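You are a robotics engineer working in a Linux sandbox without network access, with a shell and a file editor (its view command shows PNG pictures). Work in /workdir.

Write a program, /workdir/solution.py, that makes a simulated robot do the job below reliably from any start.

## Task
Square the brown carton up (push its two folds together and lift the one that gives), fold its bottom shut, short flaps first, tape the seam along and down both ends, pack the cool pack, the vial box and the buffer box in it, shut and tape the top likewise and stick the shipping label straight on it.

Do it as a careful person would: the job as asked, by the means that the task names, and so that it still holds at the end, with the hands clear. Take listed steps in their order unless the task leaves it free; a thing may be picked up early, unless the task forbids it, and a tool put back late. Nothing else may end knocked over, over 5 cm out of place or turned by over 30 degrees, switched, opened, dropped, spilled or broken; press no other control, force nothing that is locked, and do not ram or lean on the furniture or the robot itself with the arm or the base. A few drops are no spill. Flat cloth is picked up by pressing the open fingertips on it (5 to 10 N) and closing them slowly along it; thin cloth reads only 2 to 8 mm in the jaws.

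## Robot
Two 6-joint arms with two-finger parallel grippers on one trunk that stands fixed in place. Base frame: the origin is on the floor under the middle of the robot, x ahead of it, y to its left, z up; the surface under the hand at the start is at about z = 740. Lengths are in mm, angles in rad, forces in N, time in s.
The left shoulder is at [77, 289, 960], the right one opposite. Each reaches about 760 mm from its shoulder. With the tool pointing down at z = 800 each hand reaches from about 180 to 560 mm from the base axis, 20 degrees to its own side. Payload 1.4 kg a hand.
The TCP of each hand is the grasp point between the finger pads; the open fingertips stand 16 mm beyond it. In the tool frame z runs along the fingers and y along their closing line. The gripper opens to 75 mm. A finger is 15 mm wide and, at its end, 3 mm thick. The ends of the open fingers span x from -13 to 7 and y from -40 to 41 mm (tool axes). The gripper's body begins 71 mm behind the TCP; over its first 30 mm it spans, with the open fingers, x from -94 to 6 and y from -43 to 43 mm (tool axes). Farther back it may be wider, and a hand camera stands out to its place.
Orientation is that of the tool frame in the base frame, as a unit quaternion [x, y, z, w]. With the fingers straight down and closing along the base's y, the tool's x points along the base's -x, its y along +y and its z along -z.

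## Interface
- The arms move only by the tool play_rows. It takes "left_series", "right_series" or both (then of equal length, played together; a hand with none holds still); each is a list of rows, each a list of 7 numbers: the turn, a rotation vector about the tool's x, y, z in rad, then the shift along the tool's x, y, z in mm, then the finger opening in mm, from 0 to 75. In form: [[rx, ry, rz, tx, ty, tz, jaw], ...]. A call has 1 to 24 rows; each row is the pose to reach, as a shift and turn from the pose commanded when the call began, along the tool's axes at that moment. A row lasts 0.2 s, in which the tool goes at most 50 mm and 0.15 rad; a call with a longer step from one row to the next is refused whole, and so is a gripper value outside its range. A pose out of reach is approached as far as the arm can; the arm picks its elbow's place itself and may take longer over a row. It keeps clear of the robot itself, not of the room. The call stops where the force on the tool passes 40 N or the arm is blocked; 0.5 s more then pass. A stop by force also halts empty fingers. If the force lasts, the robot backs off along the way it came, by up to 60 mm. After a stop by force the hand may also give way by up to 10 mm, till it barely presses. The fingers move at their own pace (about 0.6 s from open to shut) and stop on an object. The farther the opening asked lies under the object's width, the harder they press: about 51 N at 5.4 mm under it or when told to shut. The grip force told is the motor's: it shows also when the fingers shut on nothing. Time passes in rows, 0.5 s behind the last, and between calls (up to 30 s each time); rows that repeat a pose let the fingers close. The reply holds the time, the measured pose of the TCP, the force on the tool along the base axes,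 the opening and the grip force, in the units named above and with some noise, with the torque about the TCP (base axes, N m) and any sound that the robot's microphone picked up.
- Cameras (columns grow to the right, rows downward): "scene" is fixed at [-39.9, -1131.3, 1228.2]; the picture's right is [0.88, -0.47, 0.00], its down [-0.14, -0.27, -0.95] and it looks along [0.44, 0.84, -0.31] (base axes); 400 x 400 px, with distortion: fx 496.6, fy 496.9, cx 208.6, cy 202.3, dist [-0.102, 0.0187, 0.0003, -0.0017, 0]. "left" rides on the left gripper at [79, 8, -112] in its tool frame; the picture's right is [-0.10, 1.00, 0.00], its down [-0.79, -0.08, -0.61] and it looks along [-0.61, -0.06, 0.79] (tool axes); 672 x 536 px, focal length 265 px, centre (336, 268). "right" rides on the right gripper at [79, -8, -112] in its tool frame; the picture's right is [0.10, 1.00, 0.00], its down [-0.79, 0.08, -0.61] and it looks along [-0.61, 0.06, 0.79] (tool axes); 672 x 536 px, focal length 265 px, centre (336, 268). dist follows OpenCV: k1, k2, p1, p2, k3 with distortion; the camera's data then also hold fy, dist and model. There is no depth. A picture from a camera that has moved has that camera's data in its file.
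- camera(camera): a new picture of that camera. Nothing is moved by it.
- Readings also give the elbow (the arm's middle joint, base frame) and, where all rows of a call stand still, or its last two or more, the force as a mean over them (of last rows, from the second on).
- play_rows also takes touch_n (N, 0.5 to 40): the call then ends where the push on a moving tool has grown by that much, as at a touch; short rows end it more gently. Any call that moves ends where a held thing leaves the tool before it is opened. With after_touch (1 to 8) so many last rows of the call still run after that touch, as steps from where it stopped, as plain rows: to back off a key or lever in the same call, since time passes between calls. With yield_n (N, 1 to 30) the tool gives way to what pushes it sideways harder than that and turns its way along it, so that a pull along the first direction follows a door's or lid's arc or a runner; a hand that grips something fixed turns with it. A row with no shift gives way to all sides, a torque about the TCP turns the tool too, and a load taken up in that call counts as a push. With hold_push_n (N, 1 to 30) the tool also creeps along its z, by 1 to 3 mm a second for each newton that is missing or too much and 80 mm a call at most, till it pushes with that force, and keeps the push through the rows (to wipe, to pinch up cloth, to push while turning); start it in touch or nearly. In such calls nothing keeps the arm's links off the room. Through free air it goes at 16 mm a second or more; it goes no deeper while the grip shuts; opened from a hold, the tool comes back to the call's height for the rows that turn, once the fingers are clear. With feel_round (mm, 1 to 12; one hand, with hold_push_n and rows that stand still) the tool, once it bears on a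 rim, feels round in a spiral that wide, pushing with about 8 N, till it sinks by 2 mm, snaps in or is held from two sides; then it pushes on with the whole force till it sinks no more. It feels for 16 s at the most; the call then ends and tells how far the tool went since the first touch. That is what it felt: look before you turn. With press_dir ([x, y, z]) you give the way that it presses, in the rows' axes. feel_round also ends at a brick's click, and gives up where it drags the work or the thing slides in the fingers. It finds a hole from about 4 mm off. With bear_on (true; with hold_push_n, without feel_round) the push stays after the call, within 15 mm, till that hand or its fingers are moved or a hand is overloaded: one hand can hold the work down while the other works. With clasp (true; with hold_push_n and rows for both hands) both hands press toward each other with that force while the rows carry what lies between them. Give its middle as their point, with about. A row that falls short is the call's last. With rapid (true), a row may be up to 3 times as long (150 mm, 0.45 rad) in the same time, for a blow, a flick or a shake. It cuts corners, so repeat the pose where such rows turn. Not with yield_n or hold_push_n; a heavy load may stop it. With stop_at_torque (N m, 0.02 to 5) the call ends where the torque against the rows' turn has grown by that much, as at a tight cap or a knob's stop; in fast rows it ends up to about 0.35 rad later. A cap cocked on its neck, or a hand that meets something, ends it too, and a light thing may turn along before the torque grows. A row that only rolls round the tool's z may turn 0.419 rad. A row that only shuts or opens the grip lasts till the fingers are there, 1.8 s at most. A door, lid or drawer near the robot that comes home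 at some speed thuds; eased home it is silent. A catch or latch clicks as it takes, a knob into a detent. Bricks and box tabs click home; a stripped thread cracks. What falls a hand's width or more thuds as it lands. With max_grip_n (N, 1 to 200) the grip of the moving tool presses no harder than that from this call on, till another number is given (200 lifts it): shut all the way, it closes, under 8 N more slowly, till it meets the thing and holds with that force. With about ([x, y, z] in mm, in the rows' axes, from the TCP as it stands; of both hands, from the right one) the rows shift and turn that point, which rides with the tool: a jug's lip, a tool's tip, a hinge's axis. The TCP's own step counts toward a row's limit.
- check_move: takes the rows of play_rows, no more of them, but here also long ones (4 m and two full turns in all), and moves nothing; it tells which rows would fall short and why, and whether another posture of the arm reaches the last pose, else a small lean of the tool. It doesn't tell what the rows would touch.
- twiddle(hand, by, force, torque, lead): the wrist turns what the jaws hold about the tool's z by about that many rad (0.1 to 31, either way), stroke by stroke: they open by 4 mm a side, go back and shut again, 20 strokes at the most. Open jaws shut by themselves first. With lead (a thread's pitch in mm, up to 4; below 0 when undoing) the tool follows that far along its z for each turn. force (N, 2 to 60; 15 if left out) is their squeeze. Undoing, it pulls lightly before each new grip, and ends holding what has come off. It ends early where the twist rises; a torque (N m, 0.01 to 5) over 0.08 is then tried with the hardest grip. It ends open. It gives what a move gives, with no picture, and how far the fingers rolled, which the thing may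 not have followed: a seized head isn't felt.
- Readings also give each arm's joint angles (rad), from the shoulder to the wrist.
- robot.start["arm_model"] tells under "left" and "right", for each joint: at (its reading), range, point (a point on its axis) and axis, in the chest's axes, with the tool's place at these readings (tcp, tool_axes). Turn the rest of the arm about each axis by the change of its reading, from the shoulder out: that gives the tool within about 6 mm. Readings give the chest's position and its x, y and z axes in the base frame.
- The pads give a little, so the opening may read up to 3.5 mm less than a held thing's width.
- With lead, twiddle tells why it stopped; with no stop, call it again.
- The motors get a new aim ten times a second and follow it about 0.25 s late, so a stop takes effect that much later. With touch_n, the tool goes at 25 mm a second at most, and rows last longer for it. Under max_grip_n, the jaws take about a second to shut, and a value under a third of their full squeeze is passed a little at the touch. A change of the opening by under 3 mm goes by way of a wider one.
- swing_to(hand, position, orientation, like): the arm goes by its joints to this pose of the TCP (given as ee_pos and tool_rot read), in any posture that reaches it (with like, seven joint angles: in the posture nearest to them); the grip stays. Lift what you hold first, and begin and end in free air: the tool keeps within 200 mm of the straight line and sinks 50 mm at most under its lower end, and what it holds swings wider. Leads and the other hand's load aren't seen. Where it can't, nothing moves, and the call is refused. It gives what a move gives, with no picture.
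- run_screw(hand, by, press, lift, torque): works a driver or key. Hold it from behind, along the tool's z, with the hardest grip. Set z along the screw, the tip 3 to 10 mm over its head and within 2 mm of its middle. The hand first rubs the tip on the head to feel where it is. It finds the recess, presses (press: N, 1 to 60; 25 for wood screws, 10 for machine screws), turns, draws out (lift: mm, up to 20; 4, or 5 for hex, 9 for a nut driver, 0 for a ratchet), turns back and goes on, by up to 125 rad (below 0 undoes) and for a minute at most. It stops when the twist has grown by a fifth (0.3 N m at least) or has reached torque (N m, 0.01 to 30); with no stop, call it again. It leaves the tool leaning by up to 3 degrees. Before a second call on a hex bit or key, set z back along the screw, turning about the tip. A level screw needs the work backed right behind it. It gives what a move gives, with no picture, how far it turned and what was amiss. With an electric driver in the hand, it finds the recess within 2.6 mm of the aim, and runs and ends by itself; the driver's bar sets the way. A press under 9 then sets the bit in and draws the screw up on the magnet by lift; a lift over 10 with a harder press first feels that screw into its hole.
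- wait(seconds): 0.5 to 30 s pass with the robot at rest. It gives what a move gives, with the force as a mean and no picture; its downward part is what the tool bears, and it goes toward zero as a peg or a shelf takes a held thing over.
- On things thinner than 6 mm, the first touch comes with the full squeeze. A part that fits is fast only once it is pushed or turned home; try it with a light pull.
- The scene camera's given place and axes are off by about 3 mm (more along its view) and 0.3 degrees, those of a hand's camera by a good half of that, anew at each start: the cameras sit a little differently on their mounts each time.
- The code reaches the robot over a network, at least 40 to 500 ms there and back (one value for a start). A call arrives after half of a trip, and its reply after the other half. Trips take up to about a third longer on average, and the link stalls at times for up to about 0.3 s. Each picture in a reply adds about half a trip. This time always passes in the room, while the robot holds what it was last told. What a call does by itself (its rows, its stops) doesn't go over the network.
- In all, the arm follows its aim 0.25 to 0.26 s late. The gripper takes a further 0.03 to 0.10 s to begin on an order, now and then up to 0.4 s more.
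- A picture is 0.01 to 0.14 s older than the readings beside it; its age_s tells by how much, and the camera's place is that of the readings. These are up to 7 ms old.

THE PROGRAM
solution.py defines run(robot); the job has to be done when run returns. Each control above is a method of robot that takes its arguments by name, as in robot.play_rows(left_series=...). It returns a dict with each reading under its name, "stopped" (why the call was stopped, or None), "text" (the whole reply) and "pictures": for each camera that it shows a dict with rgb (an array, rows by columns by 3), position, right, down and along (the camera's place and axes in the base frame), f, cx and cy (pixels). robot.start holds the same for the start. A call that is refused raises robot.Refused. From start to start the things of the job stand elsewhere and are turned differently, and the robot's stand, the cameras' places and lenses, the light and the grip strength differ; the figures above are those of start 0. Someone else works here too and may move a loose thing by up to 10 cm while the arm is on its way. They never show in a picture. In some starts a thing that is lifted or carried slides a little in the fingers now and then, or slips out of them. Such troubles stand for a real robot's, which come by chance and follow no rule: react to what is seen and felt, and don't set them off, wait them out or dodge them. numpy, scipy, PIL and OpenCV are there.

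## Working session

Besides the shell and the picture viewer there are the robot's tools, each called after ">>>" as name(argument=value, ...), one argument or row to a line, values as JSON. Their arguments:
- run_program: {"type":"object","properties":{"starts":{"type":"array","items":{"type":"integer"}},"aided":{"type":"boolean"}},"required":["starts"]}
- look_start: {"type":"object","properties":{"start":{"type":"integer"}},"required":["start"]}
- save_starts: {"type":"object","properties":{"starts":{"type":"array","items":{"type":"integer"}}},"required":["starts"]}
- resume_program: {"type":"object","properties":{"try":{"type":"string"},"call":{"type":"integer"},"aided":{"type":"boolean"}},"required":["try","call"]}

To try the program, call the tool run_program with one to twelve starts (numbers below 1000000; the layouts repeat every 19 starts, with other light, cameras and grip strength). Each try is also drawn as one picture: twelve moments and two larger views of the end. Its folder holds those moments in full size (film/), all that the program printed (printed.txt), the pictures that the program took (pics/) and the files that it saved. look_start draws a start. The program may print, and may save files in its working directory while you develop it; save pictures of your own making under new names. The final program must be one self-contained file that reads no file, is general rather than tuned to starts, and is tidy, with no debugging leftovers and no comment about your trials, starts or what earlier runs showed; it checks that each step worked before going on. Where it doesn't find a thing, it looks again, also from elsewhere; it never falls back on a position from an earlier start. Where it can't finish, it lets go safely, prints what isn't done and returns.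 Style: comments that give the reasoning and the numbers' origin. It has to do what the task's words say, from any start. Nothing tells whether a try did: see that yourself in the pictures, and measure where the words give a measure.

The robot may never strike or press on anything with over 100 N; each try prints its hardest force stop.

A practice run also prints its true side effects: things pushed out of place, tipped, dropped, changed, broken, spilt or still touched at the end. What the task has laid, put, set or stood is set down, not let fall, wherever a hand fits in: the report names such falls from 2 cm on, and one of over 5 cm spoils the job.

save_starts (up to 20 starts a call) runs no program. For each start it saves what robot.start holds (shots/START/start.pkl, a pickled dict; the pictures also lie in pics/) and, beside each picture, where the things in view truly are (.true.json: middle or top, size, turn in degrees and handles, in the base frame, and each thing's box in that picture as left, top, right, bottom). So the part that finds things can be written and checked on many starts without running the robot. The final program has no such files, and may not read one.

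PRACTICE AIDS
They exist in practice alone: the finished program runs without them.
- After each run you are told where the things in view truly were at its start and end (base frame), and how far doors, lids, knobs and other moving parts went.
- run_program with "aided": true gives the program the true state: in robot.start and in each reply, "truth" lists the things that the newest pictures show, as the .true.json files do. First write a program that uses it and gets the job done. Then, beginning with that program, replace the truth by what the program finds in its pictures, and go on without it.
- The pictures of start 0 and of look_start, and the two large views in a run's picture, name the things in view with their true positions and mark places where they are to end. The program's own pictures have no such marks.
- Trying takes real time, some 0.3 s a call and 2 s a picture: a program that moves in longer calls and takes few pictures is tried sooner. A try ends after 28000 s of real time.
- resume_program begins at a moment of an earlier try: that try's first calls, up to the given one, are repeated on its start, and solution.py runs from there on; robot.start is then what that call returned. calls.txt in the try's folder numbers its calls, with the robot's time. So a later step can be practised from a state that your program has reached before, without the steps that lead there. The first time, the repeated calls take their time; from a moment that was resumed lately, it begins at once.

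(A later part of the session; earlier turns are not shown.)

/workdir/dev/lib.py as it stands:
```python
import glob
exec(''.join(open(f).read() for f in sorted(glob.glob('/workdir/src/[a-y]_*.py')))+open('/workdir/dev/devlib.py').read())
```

```bash
cd /workdir; cat src/d_shapes.py src/e_calibration.py
```

```text
# -------------------------------------------------------------------- shapes

class Shape:
    """Convex solids of one colour whose place follows from the parameters x: x, y, yaw, the
    height over the nominal one, and any more that a kind of shape adds."""
    colour = 'card'

    def __init__(self, frame, *more):
        self.x = np.r_[frame.p[:2], frame.yaw, 0.0, more]
        self.spread = np.r_[30, 30, 0.3, 0.3, [0.3] * len(more)]
        self.support = 0.0      # the share of its outline that the last fit found in the pictures

    @property
    def frame(self):
        return Pose((*self.x[:2], TABLE + self.x[3]), rz(self.x[2]))

    def parts(self):
        raise NotImplementedError

    def solids(self):
        frame = self.frame
        return [frame @ part for part in self.parts()]

    def block(self):
        points = np.vstack(self.parts())
        return Block(self.frame, points.min(axis=0), points.max(axis=0))


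# The carton: 220 x 150 x 101 mm inside, of 3.5 mm board. Its long flaps hinge 50.7 mm from the
# middle plane and its short ones 47 mm, so that they lie under the long ones; all are 76 mm long.
LONG, SHORT, BOARD, FLAP = 110.0, 75.0, 3.5, 75.8
LONG_HINGE, SHORT_HINGE = 50.7, 47.0
LEFT_FOLD, RIGHT_FOLD = 111.5, -261.5


class Flat(Shape):
    """The flat carton. Its frame lies under the long wall that rests on the table, with y
    toward the fold at that wall's end."""

    def parts(self):
        def panel(half, a, b):      # a, b: y and middle height of its two ends
            return np.array([(x, y, z + up) for x in (-half, half) for y, z in (a, b) for up in (-1.75, 1.75)])
        wall, long_end, short_end = LONG_HINGE, LONG_HINGE + FLAP, SHORT_HINGE + FLAP
        return [panel(wall, (LEFT_FOLD, 3.5), (-40, 10.6)), panel(wall, (-40, 10.6), (RIGHT_FOLD, 9)),
                panel(long_end, (107, 1.75), (-107, 1.75)), panel(long_end, (-43, 10.6), (-257, 10.6)),
                panel(short_end, (107, 5.3), (-37, 10.4)), panel(short_end, (-113, 1.9), (-257, 7))]


class Box(Shape):
    """The squared carton, with y along it. More parameters: its skew, and the angles of the
    upper left, right, near and far flaps (0 upright, pi / 2 shut). It stands on its open lower
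    flaps ('stilts'), on a shut end ('upright'), or lies on a long wall with the upper end
    toward the robot ('lying') or, with the far end shut, likewise ('lying shut')."""

    def __init__(self, frame, stance, flaps=(0, 0, 0, 0)):
        super().__init__(frame, 0.0, *flaps)
        self.stance = stance
        self.spread[4:] = 0.1, 0.15, 0.15, 0.15, 0.15

    @property
    def middle(self):
        height = {'stilts': LONG_HINGE + FLAP, 'upright': LONG_HINGE + 1.5}.get(self.stance, SHORT + BOARD)
        return self.frame + height * Z

    @property
    def lid(self):
        """The middle of the upper end, on the face of its shut flaps."""
        return self.middle + (LONG_HINGE + 3) * Z

    def parts(self):
        u, v = SHORT + BOARD, LONG + BOARD
        parts = [corners((-u, -v, -LONG_HINGE), (u, v, LONG_HINGE - 1))]
        ends = [(1, self.x[5:])] + [(-1, np.zeros(4))] * (self.stance in ('stilts', 'lying'))
        for up, angles in ends:
            for (out, reach, half, hinge), angle in zip(
                    ((Y, LONG, SHORT - 3, SHORT_HINGE), (-Y, LONG, SHORT - 3, SHORT_HINGE),
                     (-X, SHORT, LONG - 3, LONG_HINGE), (X, SHORT, LONG - 3, LONG_HINGE)), angles):
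                along, face = up * np.cos(angle) * Z - np.sin(angle) * out, np.cos(angle) * out + up * np.sin(angle) * Z
                basis = np.array([along, face, np.cross(out, Z)])
                parts.append(reach * out + up * hinge * Z + corners((0, 0, -half), (FLAP, BOARD, half)) @ basis)
        shear = np.array([[1, np.tan(self.x[4]), 0], [0, 1, 0], [0, 0, 1]])
        turn = ry(-np.pi / 2) if self.stance.startswith('lying') else np.eye(3)
        return [part @ shear @ turn.T + (self.middle.p - self.frame.p) for part in parts]


# Length, width and height as they lie at first; the colour of the outline and the one to search for.
ITEMS = {'cool pack': ((113, 55, 24), 'blue', 'blue'), 'vial box': ((105, 52, 40), 'white', 'purple'),
         'buffer box': ((85, 46, 36), 'yellow', 'yellow')}


class Item(Shape):
    def __init__(self, frame, name, size=None):
        super().__init__(frame)
        self.name, self.size, self.colour = name, vec(*(size or ITEMS[name][0])), ITEMS[name][1]

    def parts(self):
        return [corners(self.size * (-0.5, -0.5, 0), self.size * (0.5, 0.5, 1))]


def drum(centre, radius, low, high):
    turn = np.arange(20) * np.pi / 10
    return np.array([(centre[0] + radius * np.cos(a), centre[1] + radius * np.sin(a), z) for a in turn for z in (low, high)])


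class Gun(Shape):
    """The red hub and handle of the tape gun as it lies on its side, with x from handle to roller."""
    colour = 'red'
    HUB = vec(37, 8, 54)

    def parts(self):
        return [drum(self.HUB, 37, 53, 54), corners((-152, -27, 13), (-24, -9, 45))]

    def block(self):
        return Block(self.frame, (-154, -64, 0), (156, 64, 58))


class Label(Shape):
    """The label on its feeder; x runs along it from the end that stands free."""
    colour = 'paper'
    HEIGHT = 75.0

    def parts(self):
        return [corners((-57, -38, self.HEIGHT - 0.1), (57, 38, self.HEIGHT))]

    def block(self):
        return Block(self.frame, (-57, -61, 0), (87, 61, self.HEIGHT))


def outline(view, solids):
    """Points on the solids' common outline, each as a blend of two corners, with its outward normal."""
    cover, found, first = np.zeros((HIGH, WIDE), np.uint8), [], 0
    for solid in solids:
        pixels, near = np.clip(view.project(solid), -9000, 9000), view.depth(solid) < 20
        hull = cv2.convexHull(pixels.astype(np.float32), returnPoints=False).ravel()
        cv2.fillConvexPoly(cover, np.round(pixels[hull] * 8).astype(np.int32), 1, shift=3)
        for a, b in zip(hull, np.roll(hull, -1)):
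            count = min(int(np.linalg.norm(pixels[b] - pixels[a]) / 5 + 0.5), 60)
            if count and not (near[a] or near[b]):
                normal = unit(pixels[b] - pixels[a])[::-1] * (1, -1)
                found += [(first + a, first + b, (k + 0.5) / count, *normal) for k in range(count)]
        first += len(solid)
    found = np.reshape(found, (-1, 5))
    blend = np.zeros((len(found), first))
    blend[np.arange(len(found)), found[:, 0].astype(int)] = 1 - found[:, 2]
    blend[np.arange(len(found)), found[:, 1].astype(int)] = found[:, 2]
    pixels, normals = view.project(blend @ np.vstack(solids)), found[:, 3:]
    keep = ((pixels > 4) & (pixels < (WIDE - 5, HIGH - 5))).all(axis=1)
    for out, blocked in ((2.5, cover > 0), (0, view.hidden)):
        column, row = np.round(pixels[keep] + out * normals[keep]).astype(int).T
        keep[keep] = ~blocked[row, column]
    return blend[keep], pixels[keep], normals[keep]


def outline_misses(view, shape, reach):
    """How far (pixels) the shape's outline lies beyond the colour's edge, where one is within
    reach; the derivatives of that by the parameters and by the view's turn and shift; and the
    number of outline points in sight."""
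    solids = shape.solids()
    blend, pixels, normals = outline(view, solids)
    if not len(pixels):
        return np.zeros(0), np.zeros((0, len(shape.x))), np.zeros((0, 6)), 0
    steps = np.arange(-int(2 * reach) - 5, int(2 * reach) + 6) / 2
    lines = (pixels[:, None] + normals[:, None] * steps[:, None]).astype(np.float32)
    sure, contrast, hidden = (cv2.remap(image, lines, None, cv2.INTER_LINEAR, borderMode=cv2.BORDER_REPLICATE)
                              for image in (*view.tone(shape.colour), view.hidden.astype(np.float32)))
    fall = np.maximum(contrast[:, 3:-7] - contrast[:, 7:-3], 0)
    real = (sure[:, :-10] - sure[:, 10:] > 0.45) & (hidden[:, :-10] + hidden[:, 10:] == 0)
    fall = fall * real
    best = (fall * np.exp(-(steps[5:-5] / reach) ** 2)).argmax(axis=1)
    around = fall * (np.abs(np.arange(fall.shape[1]) - best[:, None]) <= 3)
    around = np.maximum(around - 0.5 * around.max(axis=1, keepdims=True), 0)
    found = around.sum(axis=1) > 0
    miss = -(around[found] @ steps[5:-5]) / around[found].sum(axis=1)

    here = np.vstack(solids)
    points, normals = blend[found] @ here, normals[found]
    local = (points - view.pose.p) @ view.pose.R
    by_point = np.c_[normals, -(normals * local[:, :2]).sum(axis=1) / local[:, 2]] @ view.pose.R.T * view.f / local[:, 2:]
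    by_shape = np.zeros((len(miss), len(shape.x)))
    for k in range(len(shape.x)):
        shape.x[k] += 1e-3
        by_shape[:, k] = (by_point * (blend[found] @ (np.vstack(shape.solids()) - here))).sum(axis=1) * 1e3
        shape.x[k] -= 1e-3
    by_view = np.c_[np.cross(by_point, points - view.pose.p) / 1000, -by_point]
    return miss, by_shape, by_view, len(pixels)


def fit(shape, views, reaches=(24, 16, 10, 6, 4, 3, 3)):
    """Moves the shape onto its outline in the views, and notes how much of that it finds. Each
    view may be off by a little of its own: 2 mrad and 0.7 mm."""
    first, count = shape.x.copy(), len(shape.x)
    for reach in reaches:
        normal, gradient = np.diag(shape.spread ** -2.0), (shape.x - first) / shape.spread ** 2
        good = total = 0
        for view in views:
            miss, by_shape, by_view, seen = outline_misses(view, shape, reach)
            weight = 0.5 / (1 + (2.5 * miss / reach) ** 2) / max(1, reach / 4)
            slopes = np.c_[by_shape, by_view]
            both, pull = slopes.T @ (slopes * weight[:, None]), slopes.T @ (weight * miss)
            share = np.linalg.solve(both[count:, count:] + np.diag([1 / 4] * 3 + [2] * 3), both[count:, :count]).T
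            normal += both[:count, :count] - share @ both[count:, :count]
            gradient += pull[:count] - share @ pull[count:]
            good, total = good + (np.abs(miss) < 2.5).sum(), total + seen
        shape.x -= np.linalg.solve(normal, gradient)
    shape.support = good / max(total, 25)
    return shape


# --------------------------------------------------------------- calibration
# The readings come from the motors, and the hands truly stand some degrees off them. The errors
# of both arms are fitted so that the rays to matching spots of any two pictures meet, and, once
# things of known size have been found on the table, so that their outlines fit too.

ERROR_MEAN = np.r_[np.zeros(7), -8, np.zeros(13), 4, 4, np.zeros(10), 1.5, 1.5, 3]
ERROR_SPREAD = np.r_[[3] * 3, [1.5] * 3, [12] * 3, [20] * 3, [12] * 3, [50] * 3, [2] * 3, [4] * 3, [2.5] * 12]


def match_spots(views):
    """For all pairs of views: the two views' numbers and the rays, in the cameras' axes."""
    sift = cv2.SIFT_create(1200, contrastThreshold=0.015)
    found = []
    for view in views:
        spots, codes = sift.detectAndCompute(cv2.cvtColor(view.rgb, cv2.COLOR_RGB2GRAY), (~view.hidden).astype(np.uint8))
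        if len(spots) < 10:
            found.append(None)
        else:   # OpenCV's doubled first octave shifts its spots by a quarter pixel.
            found.append((view.rays(np.array([spot.pt for spot in spots]) - 0.25),
                          np.sqrt(codes / codes.sum(axis=1, keepdims=True))))
    pairs = []
    for i, j in itertools.combinations([k for k in range(len(views)) if found[k]], 2):
        like = found[i][1] @ found[j][1].T
        best, two = like.argmax(axis=1), np.partition(like, -2, axis=1)[:, -2:]
        sure = (like.argmax(axis=0)[best] == np.arange(len(best))) & (1 - two[:, 1] < 0.6 * (1 - two[:, 0]))
        if sure.sum() >= 6:
            pairs.append(np.c_[np.tile((i, j), (sure.sum(), 1)), found[i][0][sure], found[j][0][best[sure]]])
    if not pairs:
        raise Failed('the hand cameras see nothing in common')
    return np.vstack(pairs)


def ray_misses(views, pairs):
    """By how many pixels each pair of rays misses, the derivatives of that by each view's turn
    (mrad) and shift (mm), and whether the rays meet in front of both cameras."""
    i, j = pairs[:, :2].astype(int).T
    places, turns = np.array([view.pose.p for view in views]), np.array([view.pose.R for view in views])
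    a, b = np.einsum('nij,nj->ni', turns[i], pairs[:, 2:5]), np.einsum('nij,nj->ni', turns[j], pairs[:, 5:])
    base = places[j] - places[i]
    across_a, across_b, normal = np.cross(base, a), np.cross(b, base), np.cross(a, b)
    scale = views[0].f / np.sqrt((across_a ** 2 + across_b ** 2).sum(axis=1) + 1e-9)
    volume = (base * normal).sum(axis=1)
    by_base = normal - base * (volume / (base * base).sum(axis=1))[:, None]
    slopes = np.c_[np.cross(a, across_b) / 1000, -by_base, np.cross(b, across_a) / 1000, by_base] * scale[:, None]
    columns = np.c_[6 * i[:, None] + np.arange(6), 6 * j[:, None] + np.arange(6)]
    matrix = sparse.csr_matrix((slopes.ravel(), columns.ravel(), np.arange(0, slopes.size + 1, 12)),
                               shape=(len(pairs), 6 * len(views)))
    ahead = ((across_a * normal).sum(axis=1) > 0) & ((across_b * normal).sum(axis=1) < 0)
    return volume * scale, matrix, ahead


def error_slopes(body, views):
    """The derivatives of each view's turn and shift by the errors of both arms."""
    slopes = np.zeros((len(views), 6, 2, 36))
    for side, arm in enumerate(body.arms.values()):
        for k in range(36):
            arm.errors.x[k] += 0.1
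            for i, view in enumerate(views):
                if view.arm is arm:
                    pose = arm.errors.tool(view.q, view.lean, view.weight) @ arm.errors.mount()
                    turn = pose.R @ view.pose.R.T
                    slopes[i, :, side, k] = 10 * np.r_[1000 * turn[(2, 0, 1), (1, 2, 0)], pose.p - view.pose.p]
            arm.errors.x[k] -= 0.1
    return slopes.reshape(6 * len(views), 72)


def calibrate(body, views, pairs, shapes=(), scales=(30, 15, 8, 4, 2, 1.5, 1, 1, 1)):
    """Refines the arms' errors and the shapes together, at ever finer scales (pixels).
    Returns the median miss of the rays."""
    arms, count = list(body.arms.values()), 6 * len(views)
    edges = np.cumsum([0] + [len(shape.x) for shape in shapes])
    total = edges[-1]
    for step, scale in enumerate(scales):
        if step % 3 == 0:
            chain_rule = linalg.block_diag(error_slopes(body, views), np.eye(total))
        normal, gradient = np.zeros((count + total,) * 2), np.zeros(count + total)
        miss, slopes, ahead = ray_misses(views, pairs)
        # Neighbouring spots and outline points share their errors, so each counts for less than one.
        weight = np.where(ahead | (scale > 3), 0.1, 0) / (1 + (miss / scale) ** 2)
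        normal[:count, :count] = (slopes.T @ slopes.multiply(weight[:, None])).toarray()
        gradient[:count] = slopes.T @ (weight * miss)
        for shape, first in zip(shapes, edges + count):
            for i, view in enumerate(views):
                off, by_shape, by_view, _ = outline_misses(view, shape, 2 * scale + 1.5)
                slopes, at = np.c_[by_view, by_shape], np.r_[6 * i + np.arange(6), first + np.arange(len(shape.x))]
                weight = 0.3 / (1 + (off / scale) ** 2)
                normal[np.ix_(at, at)] += slopes.T @ (slopes * weight[:, None])
                gradient[at] += slopes.T @ (weight * off)
        normal, gradient = chain_rule.T @ normal @ chain_rule, chain_rule.T @ gradient
        spread = np.concatenate([ERROR_SPREAD] * 2 + [shape.spread for shape in shapes])
        drift = np.r_[np.concatenate([arm.errors.x - ERROR_MEAN for arm in arms]), np.zeros(total)]
        # Pictures cannot tell a shift or turn of everything along the table. The hands are
        # within some millimetres of their readings on the whole, which settles that.
        for side, arm in enumerate(arms):
            at = slice(36 * side, 36 * side + 36)
            off, slopes = home_offset(arm)
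            normal[at, at] += slopes.T @ slopes / 16
            gradient[at] += slopes.T @ off / 16
        change = -np.linalg.solve(normal + np.diag(spread ** -2.0), gradient + drift / spread ** 2)
        for side, arm in enumerate(arms):
            arm.errors.x += change[36 * side:36 * side + 36]
        for shape, first in zip(shapes, edges + 72):
            shape.x += change[first:first + len(shape.x)]
        for view in views:
            view.update()
    return np.median(np.abs(miss))


def home_offset(arm):
    """True less read TCP in the middle of the arm's range, and its derivatives by the errors."""
    q = inverse(arm.hand, Pose((350, 150 * SIDE[arm.hand], 900), DOWN))
    here, slopes = arm.errors.tool(q).p, np.zeros((3, 36))
    for k in range(36):
        arm.errors.x[k] += 0.1
        slopes[:, k] = 10 * (arm.errors.tool(q).p - here)
        arm.errors.x[k] -= 0.1
    return here - forward(arm.hand, q).p, slopes
```

```bash
cd /workdir; cat src/f_finding.py dev/data.py dev/devlib.py; cat tmp/t3.py
```

```text
# ------------------------------------------------------------ finding things

def patches(mask, points, smallest):
    """The connected patches of a mask with at least so many mm², the largest first, as xy points."""
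    labels, count = ndimage.label(mask)
    cell = np.linalg.norm(points[1, 0] - points[0, 0]) ** 2
    sizes = np.bincount(labels.ravel(), minlength=count + 1)[1:] * cell
    return [points[labels == k + 1][:, :2] for k in np.argsort(-sizes) if sizes[k] >= smallest]


def oblong(patch):
    """The frame (x along it) and the sides of the least rectangle round a patch."""
    centre, sides, angle = cv2.minAreaRect(patch.astype(np.float32))
    return Pose((*centre, TABLE), rz(rad(angle + 90 * (sides[1] > sides[0])))), sorted(sides, reverse=True)


def closed(mask, cells):
    return cv2.morphologyEx(mask.astype(np.uint8), cv2.MORPH_CLOSE, np.ones((cells, cells))) > 0


def nearest(views, point, count):
    """The views that show a point best."""
    def merit(view):
        seen = view.sample(view.rgb, plane(Pose(point), (-60, -60), (61, 61), 30))[1].mean()
        sight = view.pose.p - point
        return seen * sight[2] / np.linalg.norm(sight) ** 2
    return sorted(views, key=merit, reverse=True)[:count]


def best_fit(guesses, views, least_support, **options):
    shapes = [fit(guess, nearest(views, guess.frame.p, 5), **options) for guess in guesses]
    return max((shape for shape in shapes if shape.support >= least_support), key=lambda shape: shape.support, default=None)


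def find_flat(views):
    grid = whole_table(8)
    mask = cv2.morphologyEx(np.uint8(vote(views, 'card', grid) > 0.55), cv2.MORPH_OPEN, np.ones((9, 9))) > 0
    for patch in patches(mask, grid, 30000)[:1]:
        # Things that touch it may spoil the patch, so lay its known size over that at all angles.
        cells = patch[::7]
        def cover(yaw):
            local = cells @ rz(yaw)[:2, :2]
            middle = np.median(local, axis=0)
            return (np.abs(local - middle) < (125, 185)).all(axis=1).sum(), rz(yaw)[:2, :2] @ middle
        yaw = max(rad(np.arange(-90, 90)), key=lambda yaw: cover(yaw)[0])
        middle = Pose((*cover(yaw)[1], TABLE), rz(yaw))
        flat = best_fit([Flat(middle @ Pose((0, 75, 0)))], views, 0.35)
        if flat is None:
            return None
        # The slits between the upper flaps lie 35 mm off the middle, toward the left fold.
        middle = flat.frame @ Pose((0, -75, 12))
        def slit(frame):
            grid = plane(frame, (-120, 23), (121, 48), 1)
            shade = [view.sample(view.rgb[..., 0], grid) for view in nearest(views, frame.p, 6)]
            rows = np.vstack([light[seen.all(axis=1) & (np.abs(np.arange(-120, 121)) > 56)] for light, seen in shade]) + 1.0
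            return np.mean(1 - rows[:, 8:17].min(axis=1) / np.median(rows, axis=1)) if len(rows) else 0
        middle = max((middle, middle @ Pose(R=rz(np.pi))), key=slit)
        return fit(Flat(middle @ Pose((0, 75, 0))), nearest(views, middle.p, 8), (6, 4, 3))
    return None


def find_item(name, views, floor=0.0):
    """The item on whichever of its faces it rests, or None."""
    (length, width, height), _, colour = ITEMS[name]
    grid = whole_table(floor + height)
    mask = closed(vote(views, colour, grid) > 0.5, 5)
    best = None
    for patch in patches(mask, grid, 250 if colour == 'purple' else 900)[:2]:
        frame, _ = oblong(patch)
        # The vial box is found by its stripe, which runs along one edge.
        shifts = (-21, 21) if colour == 'purple' else (0,)
        for size in ((length, width, height), (length, height, width), (width, height, length)):
            guesses = [Item(frame @ Pose((0, shift, 0)), name, size) for shift in shifts]
            for guess in guesses:
                guess.x[3] = floor
            item = best_fit(guesses, views, 0.3, reaches=(14, 10, 7, 5, 4, 3))
            if item and (best is None or item.support > best.support + 0.12):
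                best = item
    return best


def find_gun(views):
    grid = whole_table(45)
    red = patches(vote(views, 'red', grid) > 0.5, grid, 900)[:4]
    guesses = []
    for hub, handle in itertools.permutations(red, 2):
        way = hub.mean(axis=0) - handle.mean(axis=0)
        if 80 < np.linalg.norm(way) < 170 and oblong(handle)[1][0] / oblong(handle)[1][1] > oblong(hub)[1][0] / oblong(hub)[1][1]:
            turn = rz(np.arctan2(way[1], way[0]) - np.arctan2(26, 125))
            guesses.append(Gun(Pose(np.r_[hub.mean(axis=0), TABLE] - turn @ Gun.HUB, turn)))
    return best_fit(guesses, views, 0.4)


def find_label(views):
    """White paper that has the feeder's dark top round three of its sides."""
    grid = whole_table(Label.HEIGHT)
    paper, dark = (vote(views, colour, grid).astype(np.float32) for colour in ('paper', 'dark'))
    x, y = np.meshgrid(*[np.arange(-100, 101, 2.0)] * 2, indexing='ij')
    options = []
    for yaw in rad(np.arange(-60, 61, 5)):
        along, across = np.cos(yaw) * x + np.sin(yaw) * y, np.cos(yaw) * y - np.sin(yaw) * x
        inner = (np.abs(along) < 57) & (np.abs(across) < 38)
        rim = (along > -25) & (along < 80) & (np.abs(across) < 56) & ~inner
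        score = sum(cv2.filter2D(image, -1, np.float32(mask / mask.sum()), borderType=cv2.BORDER_CONSTANT)
                    for image, mask in ((paper, inner), (dark, rim)))
        at = np.unravel_index(score.argmax(), score.shape)
        options.append((score[at], Pose(grid[at], rz(yaw))))
    score, frame = max(options, key=lambda option: option[0])
    return best_fit([Label(frame)], views, 0.35, reaches=(8, 6, 4, 3, 3)) if score > 0.9 else None
exec(open('/workdir/dev/lib.py').read())
from PIL import Image
class Stub:
    def __init__(s,start): s.start=start
def load(run):
    log=pickle.load(open(f'/workdir/runs/{run}/log.pkl','rb')); S=pickle.load(open(f'/workdir/runs/{run}/shots.pkl','rb'))
    files=[f for f in sorted(glob.glob(f'/workdir/runs/{run}/pics/*.png')) if '/000_' not in f]
    b=Body(Stub(log[0])); V=[]; T={}
    for d in log:
        for t in d.get('truth') or []: T[t['name']]=t
    for v,f in zip(S,files):
        a=b.arms[v['cam']]; a.lean=v['lean']; o=b.arms[OTHER[a.hand]]; o.q=v['other']; a.width=75
        V.append(View(b,a,dict(v['raw'],rgb=np.array(Image.open(f).convert('RGB')))))
    return b,V,T
def save(ims,cols,f='/workdir/tmp/m.png',scale=1):
    ims=list(ims); ims+= [np.zeros_like(ims[0])]*(-len(ims)%cols)
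    W=np.vstack([np.hstack(ims[i:i+cols]) for i in range(0,len(ims),cols)])
    Image.fromarray(cv2.resize(W.astype(np.uint8),None,fx=scale,fy=scale,interpolation=cv2.INTER_AREA)).save(f)
def plan_grid(x0=120,x1=800,y0=-760,y1=700,s=2.,z=TABLE):
    A,B=np.meshgrid(np.arange(x1,x0,-s),np.arange(y1,y0,-s),indexing='ij'); return np.dstack([A,B,np.full_like(A,z)])
def median_ortho(V,G):
    S=[]
    for v in V:
        im,ok=v.sample(v.rgb,G); im=im.astype(np.float32); im[~ok]=np.nan; S.append(im)
    import warnings; warnings.simplefilter('ignore')
    return np.nan_to_num(np.nanmedian(S,0))
def loadcal(n,run='068',key='P'):
    b,V,T=load(f'{run}_start{n}'); P,x=pickle.load(open(f'/workdir/tmp/{key}_{n}.pkl','rb'))
    for h in x: b.arms[h].errors.x=x[h].copy()
    for v in V: v.update()
    return b,V,T,P
def tpose(t,z=None): return Pose((*t['centre'][:2],t['centre'][2] if z is None else z),rz(rad(t.get('yaw',0))))
def true_frames(T):
    o={}
    if 'brown carton' in T: t=T['brown carton']; o['flat']=Pose((*t['centre'][:2],TABLE),rz(rad(t['yaw']+90)))
    for k in ITEMS: o[k]=tpose(T[k],TABLE)
    o['gun']=tpose(T['red tape gun'],TABLE); o['label']=tpose(T['shipping label'],TABLE)@Pose(R=rz(np.pi/2)); return o
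def err(s,F,period=2*np.pi): return 'none' if s is None else '%s %.1f° s%.2f'%(s.frame.p[:2]-F.p[:2],deg(wrap(s.frame.yaw-F.yaw,period)),s.support)
def draw(v,shapes,reach=3):
    im=v.rgb.copy()
    for s in shapes:
        if s is None: continue
        for p in outline(v,s.solids())[1]: cv2.circle(im,tuple(np.round(p).astype(int)),1,(0,255,0),-1)
    return im
import pickle, os, time
np.set_printoptions(precision=1,suppress=True,linewidth=170)
class Spy:
    """logs calls"""
    def __init__(s,robot): s.r=robot; s.start=robot.start; s.Refused=robot.Refused; s.log=[]; s.n=0; s.truth={}; s.note(robot.start,'start',{})
    def note(s,r,name,k):
        for t in r.get('truth') or []: s.truth[t['name']]=t
        d=dict(r); d['pictures']={c:{a:b for a,b in p.items() if a!='rgb'} for c,p in r.get('pictures',{}).items()}; d['call']=(name,k); s.log.append(d)
    body=None; base=0
    def keep(s):
        if s.body: STATES[s.base+s.n]={h:{k:np.copy(v) for k,v in vars(a).items() if k in('aim','goal','lean','bias','jaw','b0','fx')} for h,a in s.body.arms.items()}|{'truth':dict(s.truth),'memo':dict(MEMO)}
    def __getattr__(s,name):
        def f(**k):
            s.keep(); r=getattr(s.r,name)(**k); s.n+=1; s.note(r,name,k); [print('!!',s.base+s.n,a,r[a]) for a in r if 'leant' in a or 'out of reach' in a]; return r
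        return f
SHOTS=[]; STATES={}; MEMO={}
def snap(b,cam,tag=''):
    r=b.robot.camera(camera=cam); p=r['pictures'][cam]
    v=dict(cam=cam,rgb=p['rgb'],f=p['f'],tag=tag,truth=r.get('truth'),raw={a:x for a,x in p.items() if a!='rgb'},tools={h:(a.pose.p,a.pose.R,a.width) for h,a in b.arms.items()})
    P=Pose(p['position'],np.array([p['right'],p['down'],p['along']]).T)
    if cam!='scene':
        a=b.arms[cam]; u,_,w=np.linalg.svd(P.R); P.R=u@w
        q=inverse(cam,P@MOUNT[cam].inv()); v['q']=q; v['lean']=a.lean.copy(); P=a.errors.tool(q,a.lean)@a.errors.mount()
    v['c'],v['R']=P.p,P.R; SHOTS.append(v); return v
def carton_truth(b):
    T=b.robot.truth; o=[]
    for k in ('left wall','back wall','right wall'):
        if 'brown carton '+k in T: o.append('%s %.1f'%(k[0],T['brown carton '+k]['now']))
    for e in ('bottom','top'):
        o.append(e+' '+' '.join('%s%d'%(k[0],T[f'brown carton {k} {e} flap']['now']) for k in ('left','right','front','back') if f'brown carton {k} {e} flap' in T))
    for k in ('brown carton','brown carton inside'):
        if k in T: t=T[k]; o.append('%s %s y%d t%s'%(k[6:],t.get('centre',t.get('top')),t['yaw'],t.get('tilt')))
    return ' | '.join(o)
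def show(b,*arms,tag=''):
    for a in arms:
        print(f"#{b.robot.base+b.robot.n} {tag} {a.hand[0]} at",a.pose.p,'off',a.pose.p-a.meant.p,'turn',deg(rotvec(a.pose.R@a.meant.R.T)),'F',a.force,'w %.1f g %.0f'%(a.width,a.grip),b.reply['stopped'] or '',*[f'{k}:{v}' for k,v in b.reply.items() if 'sound' in k or 'hear' in k])
def begin(robot,cal='3',anchor=True,call=0,run=None):
    b=Body(Spy(robot)); b.robot.body=b; b.robot.base=call
    if run:
        S=pickle.load(open(f'/workdir/runs/{run}/states.pkl','rb'))[call]; anchor=False
        for h,a in b.arms.items(): vars(a).update(S[h]); a.jaw=float(a.jaw)
        b.robot.truth=S['truth']|b.robot.truth; MEMO.update(S['memo'])
    x=pickle.load(open(f'/workdir/tmp/cal_{cal}.pkl','rb'))
    for h in SIDE: b.arms[h].errors.x=x[h].copy()
    if anchor:
        for a in b.arms.values(): b.anchor(a)
    return b
def finish(b):
    b.robot.keep(); pickle.dump(STATES,open('states.pkl','wb')); print('last call',b.robot.base+b.robot.n)
    pickle.dump(b.robot.log,open('log.pkl','wb')); pickle.dump(SHOTS,open('shots.pkl','wb'))
def ortho(v,x0,x1,y0,y1,z,s=2,F=None):
    """picture: up = +x, left = +y (of frame F)"""
    xs=np.arange(x1,x0,-1/s);ys=np.arange(y1,y0,-1/s);A,B=np.meshgrid(xs,ys,indexing='ij')
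    W=np.dstack([A,B,np.full_like(A,z)]); W=W if F is None else F@W
    P=(W-v['c'])@v['R'];uv=P[...,:2]/np.maximum(P[...,2:],1)*v['f']+[335.5,267.5]
    return cv2.remap(v['rgb'],uv.astype(np.float32),None,cv2.INTER_CUBIC)
def th(b): return b.robot.truth['brown carton left wall']['now']
def tilted(F,p,tilt,side,tip=(-3,0,16),spin=0):
    """tool leaning to `side` (+1 left) by tilt deg, its tip at p in frame F"""
    R=rx(-side*rad(tilt))@rz(rad(spin))@DOWN
    return F@Pose(vec(*p)-R@tip,R)
def shift_item(b,name,dst,yaw2):
    L=b.left
    P=lambda p,y,z:Pose((p[0],p[1],z),rz(rad(y))@DOWN)
    for k in range(3):
        t=b.robot.truth[name]; src=t['centre']; yaw=wrap(t['yaw'],180)
        b.swing(L,P(src,yaw,860),jaw=75); snap(b,'left')
        if np.allclose(src,b.robot.truth[name]['centre'],atol=2): break
    b.move(L,P(src,yaw,800)); b.settle(L); b.move(L,P(src,yaw,764),step=12); b.fingers(L,0,rows=5,max_grip_n=25); show(b,L)
    b.move(L,P(src,yaw,840),P(dst,yaw2,840)); b.move(L,P(dst,yaw2,764),step=15); b.fingers(L,75,max_grip_n=200); b.move(L,P(dst,yaw2,860))
exec(open('/workdir/dev/data.py').read())
ims=[]
for n in (1,6,11,14,18):
    b,V,T,P=loadcal(n); F=true_frames(T); t=time.time()
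    for a in b.arms.values(): balance(a,V)
    S={'flat':find_flat(V),'gun':find_gun(V),'label':find_label(V)}|{k:find_item(k,V) for k in ITEMS}
    print(n,'%.0fs'%(time.time()-t),b.left.white,b.right.white,*[f'\n  {k} {err(s,F[k],np.pi if k in ITEMS else 2*np.pi)} {getattr(s,"size","")}' for k,s in S.items() if k in F])
    ims+= [draw(V[i],S.values()) for i in (2,20)]
save(ims[:6],3,scale=.8)
```

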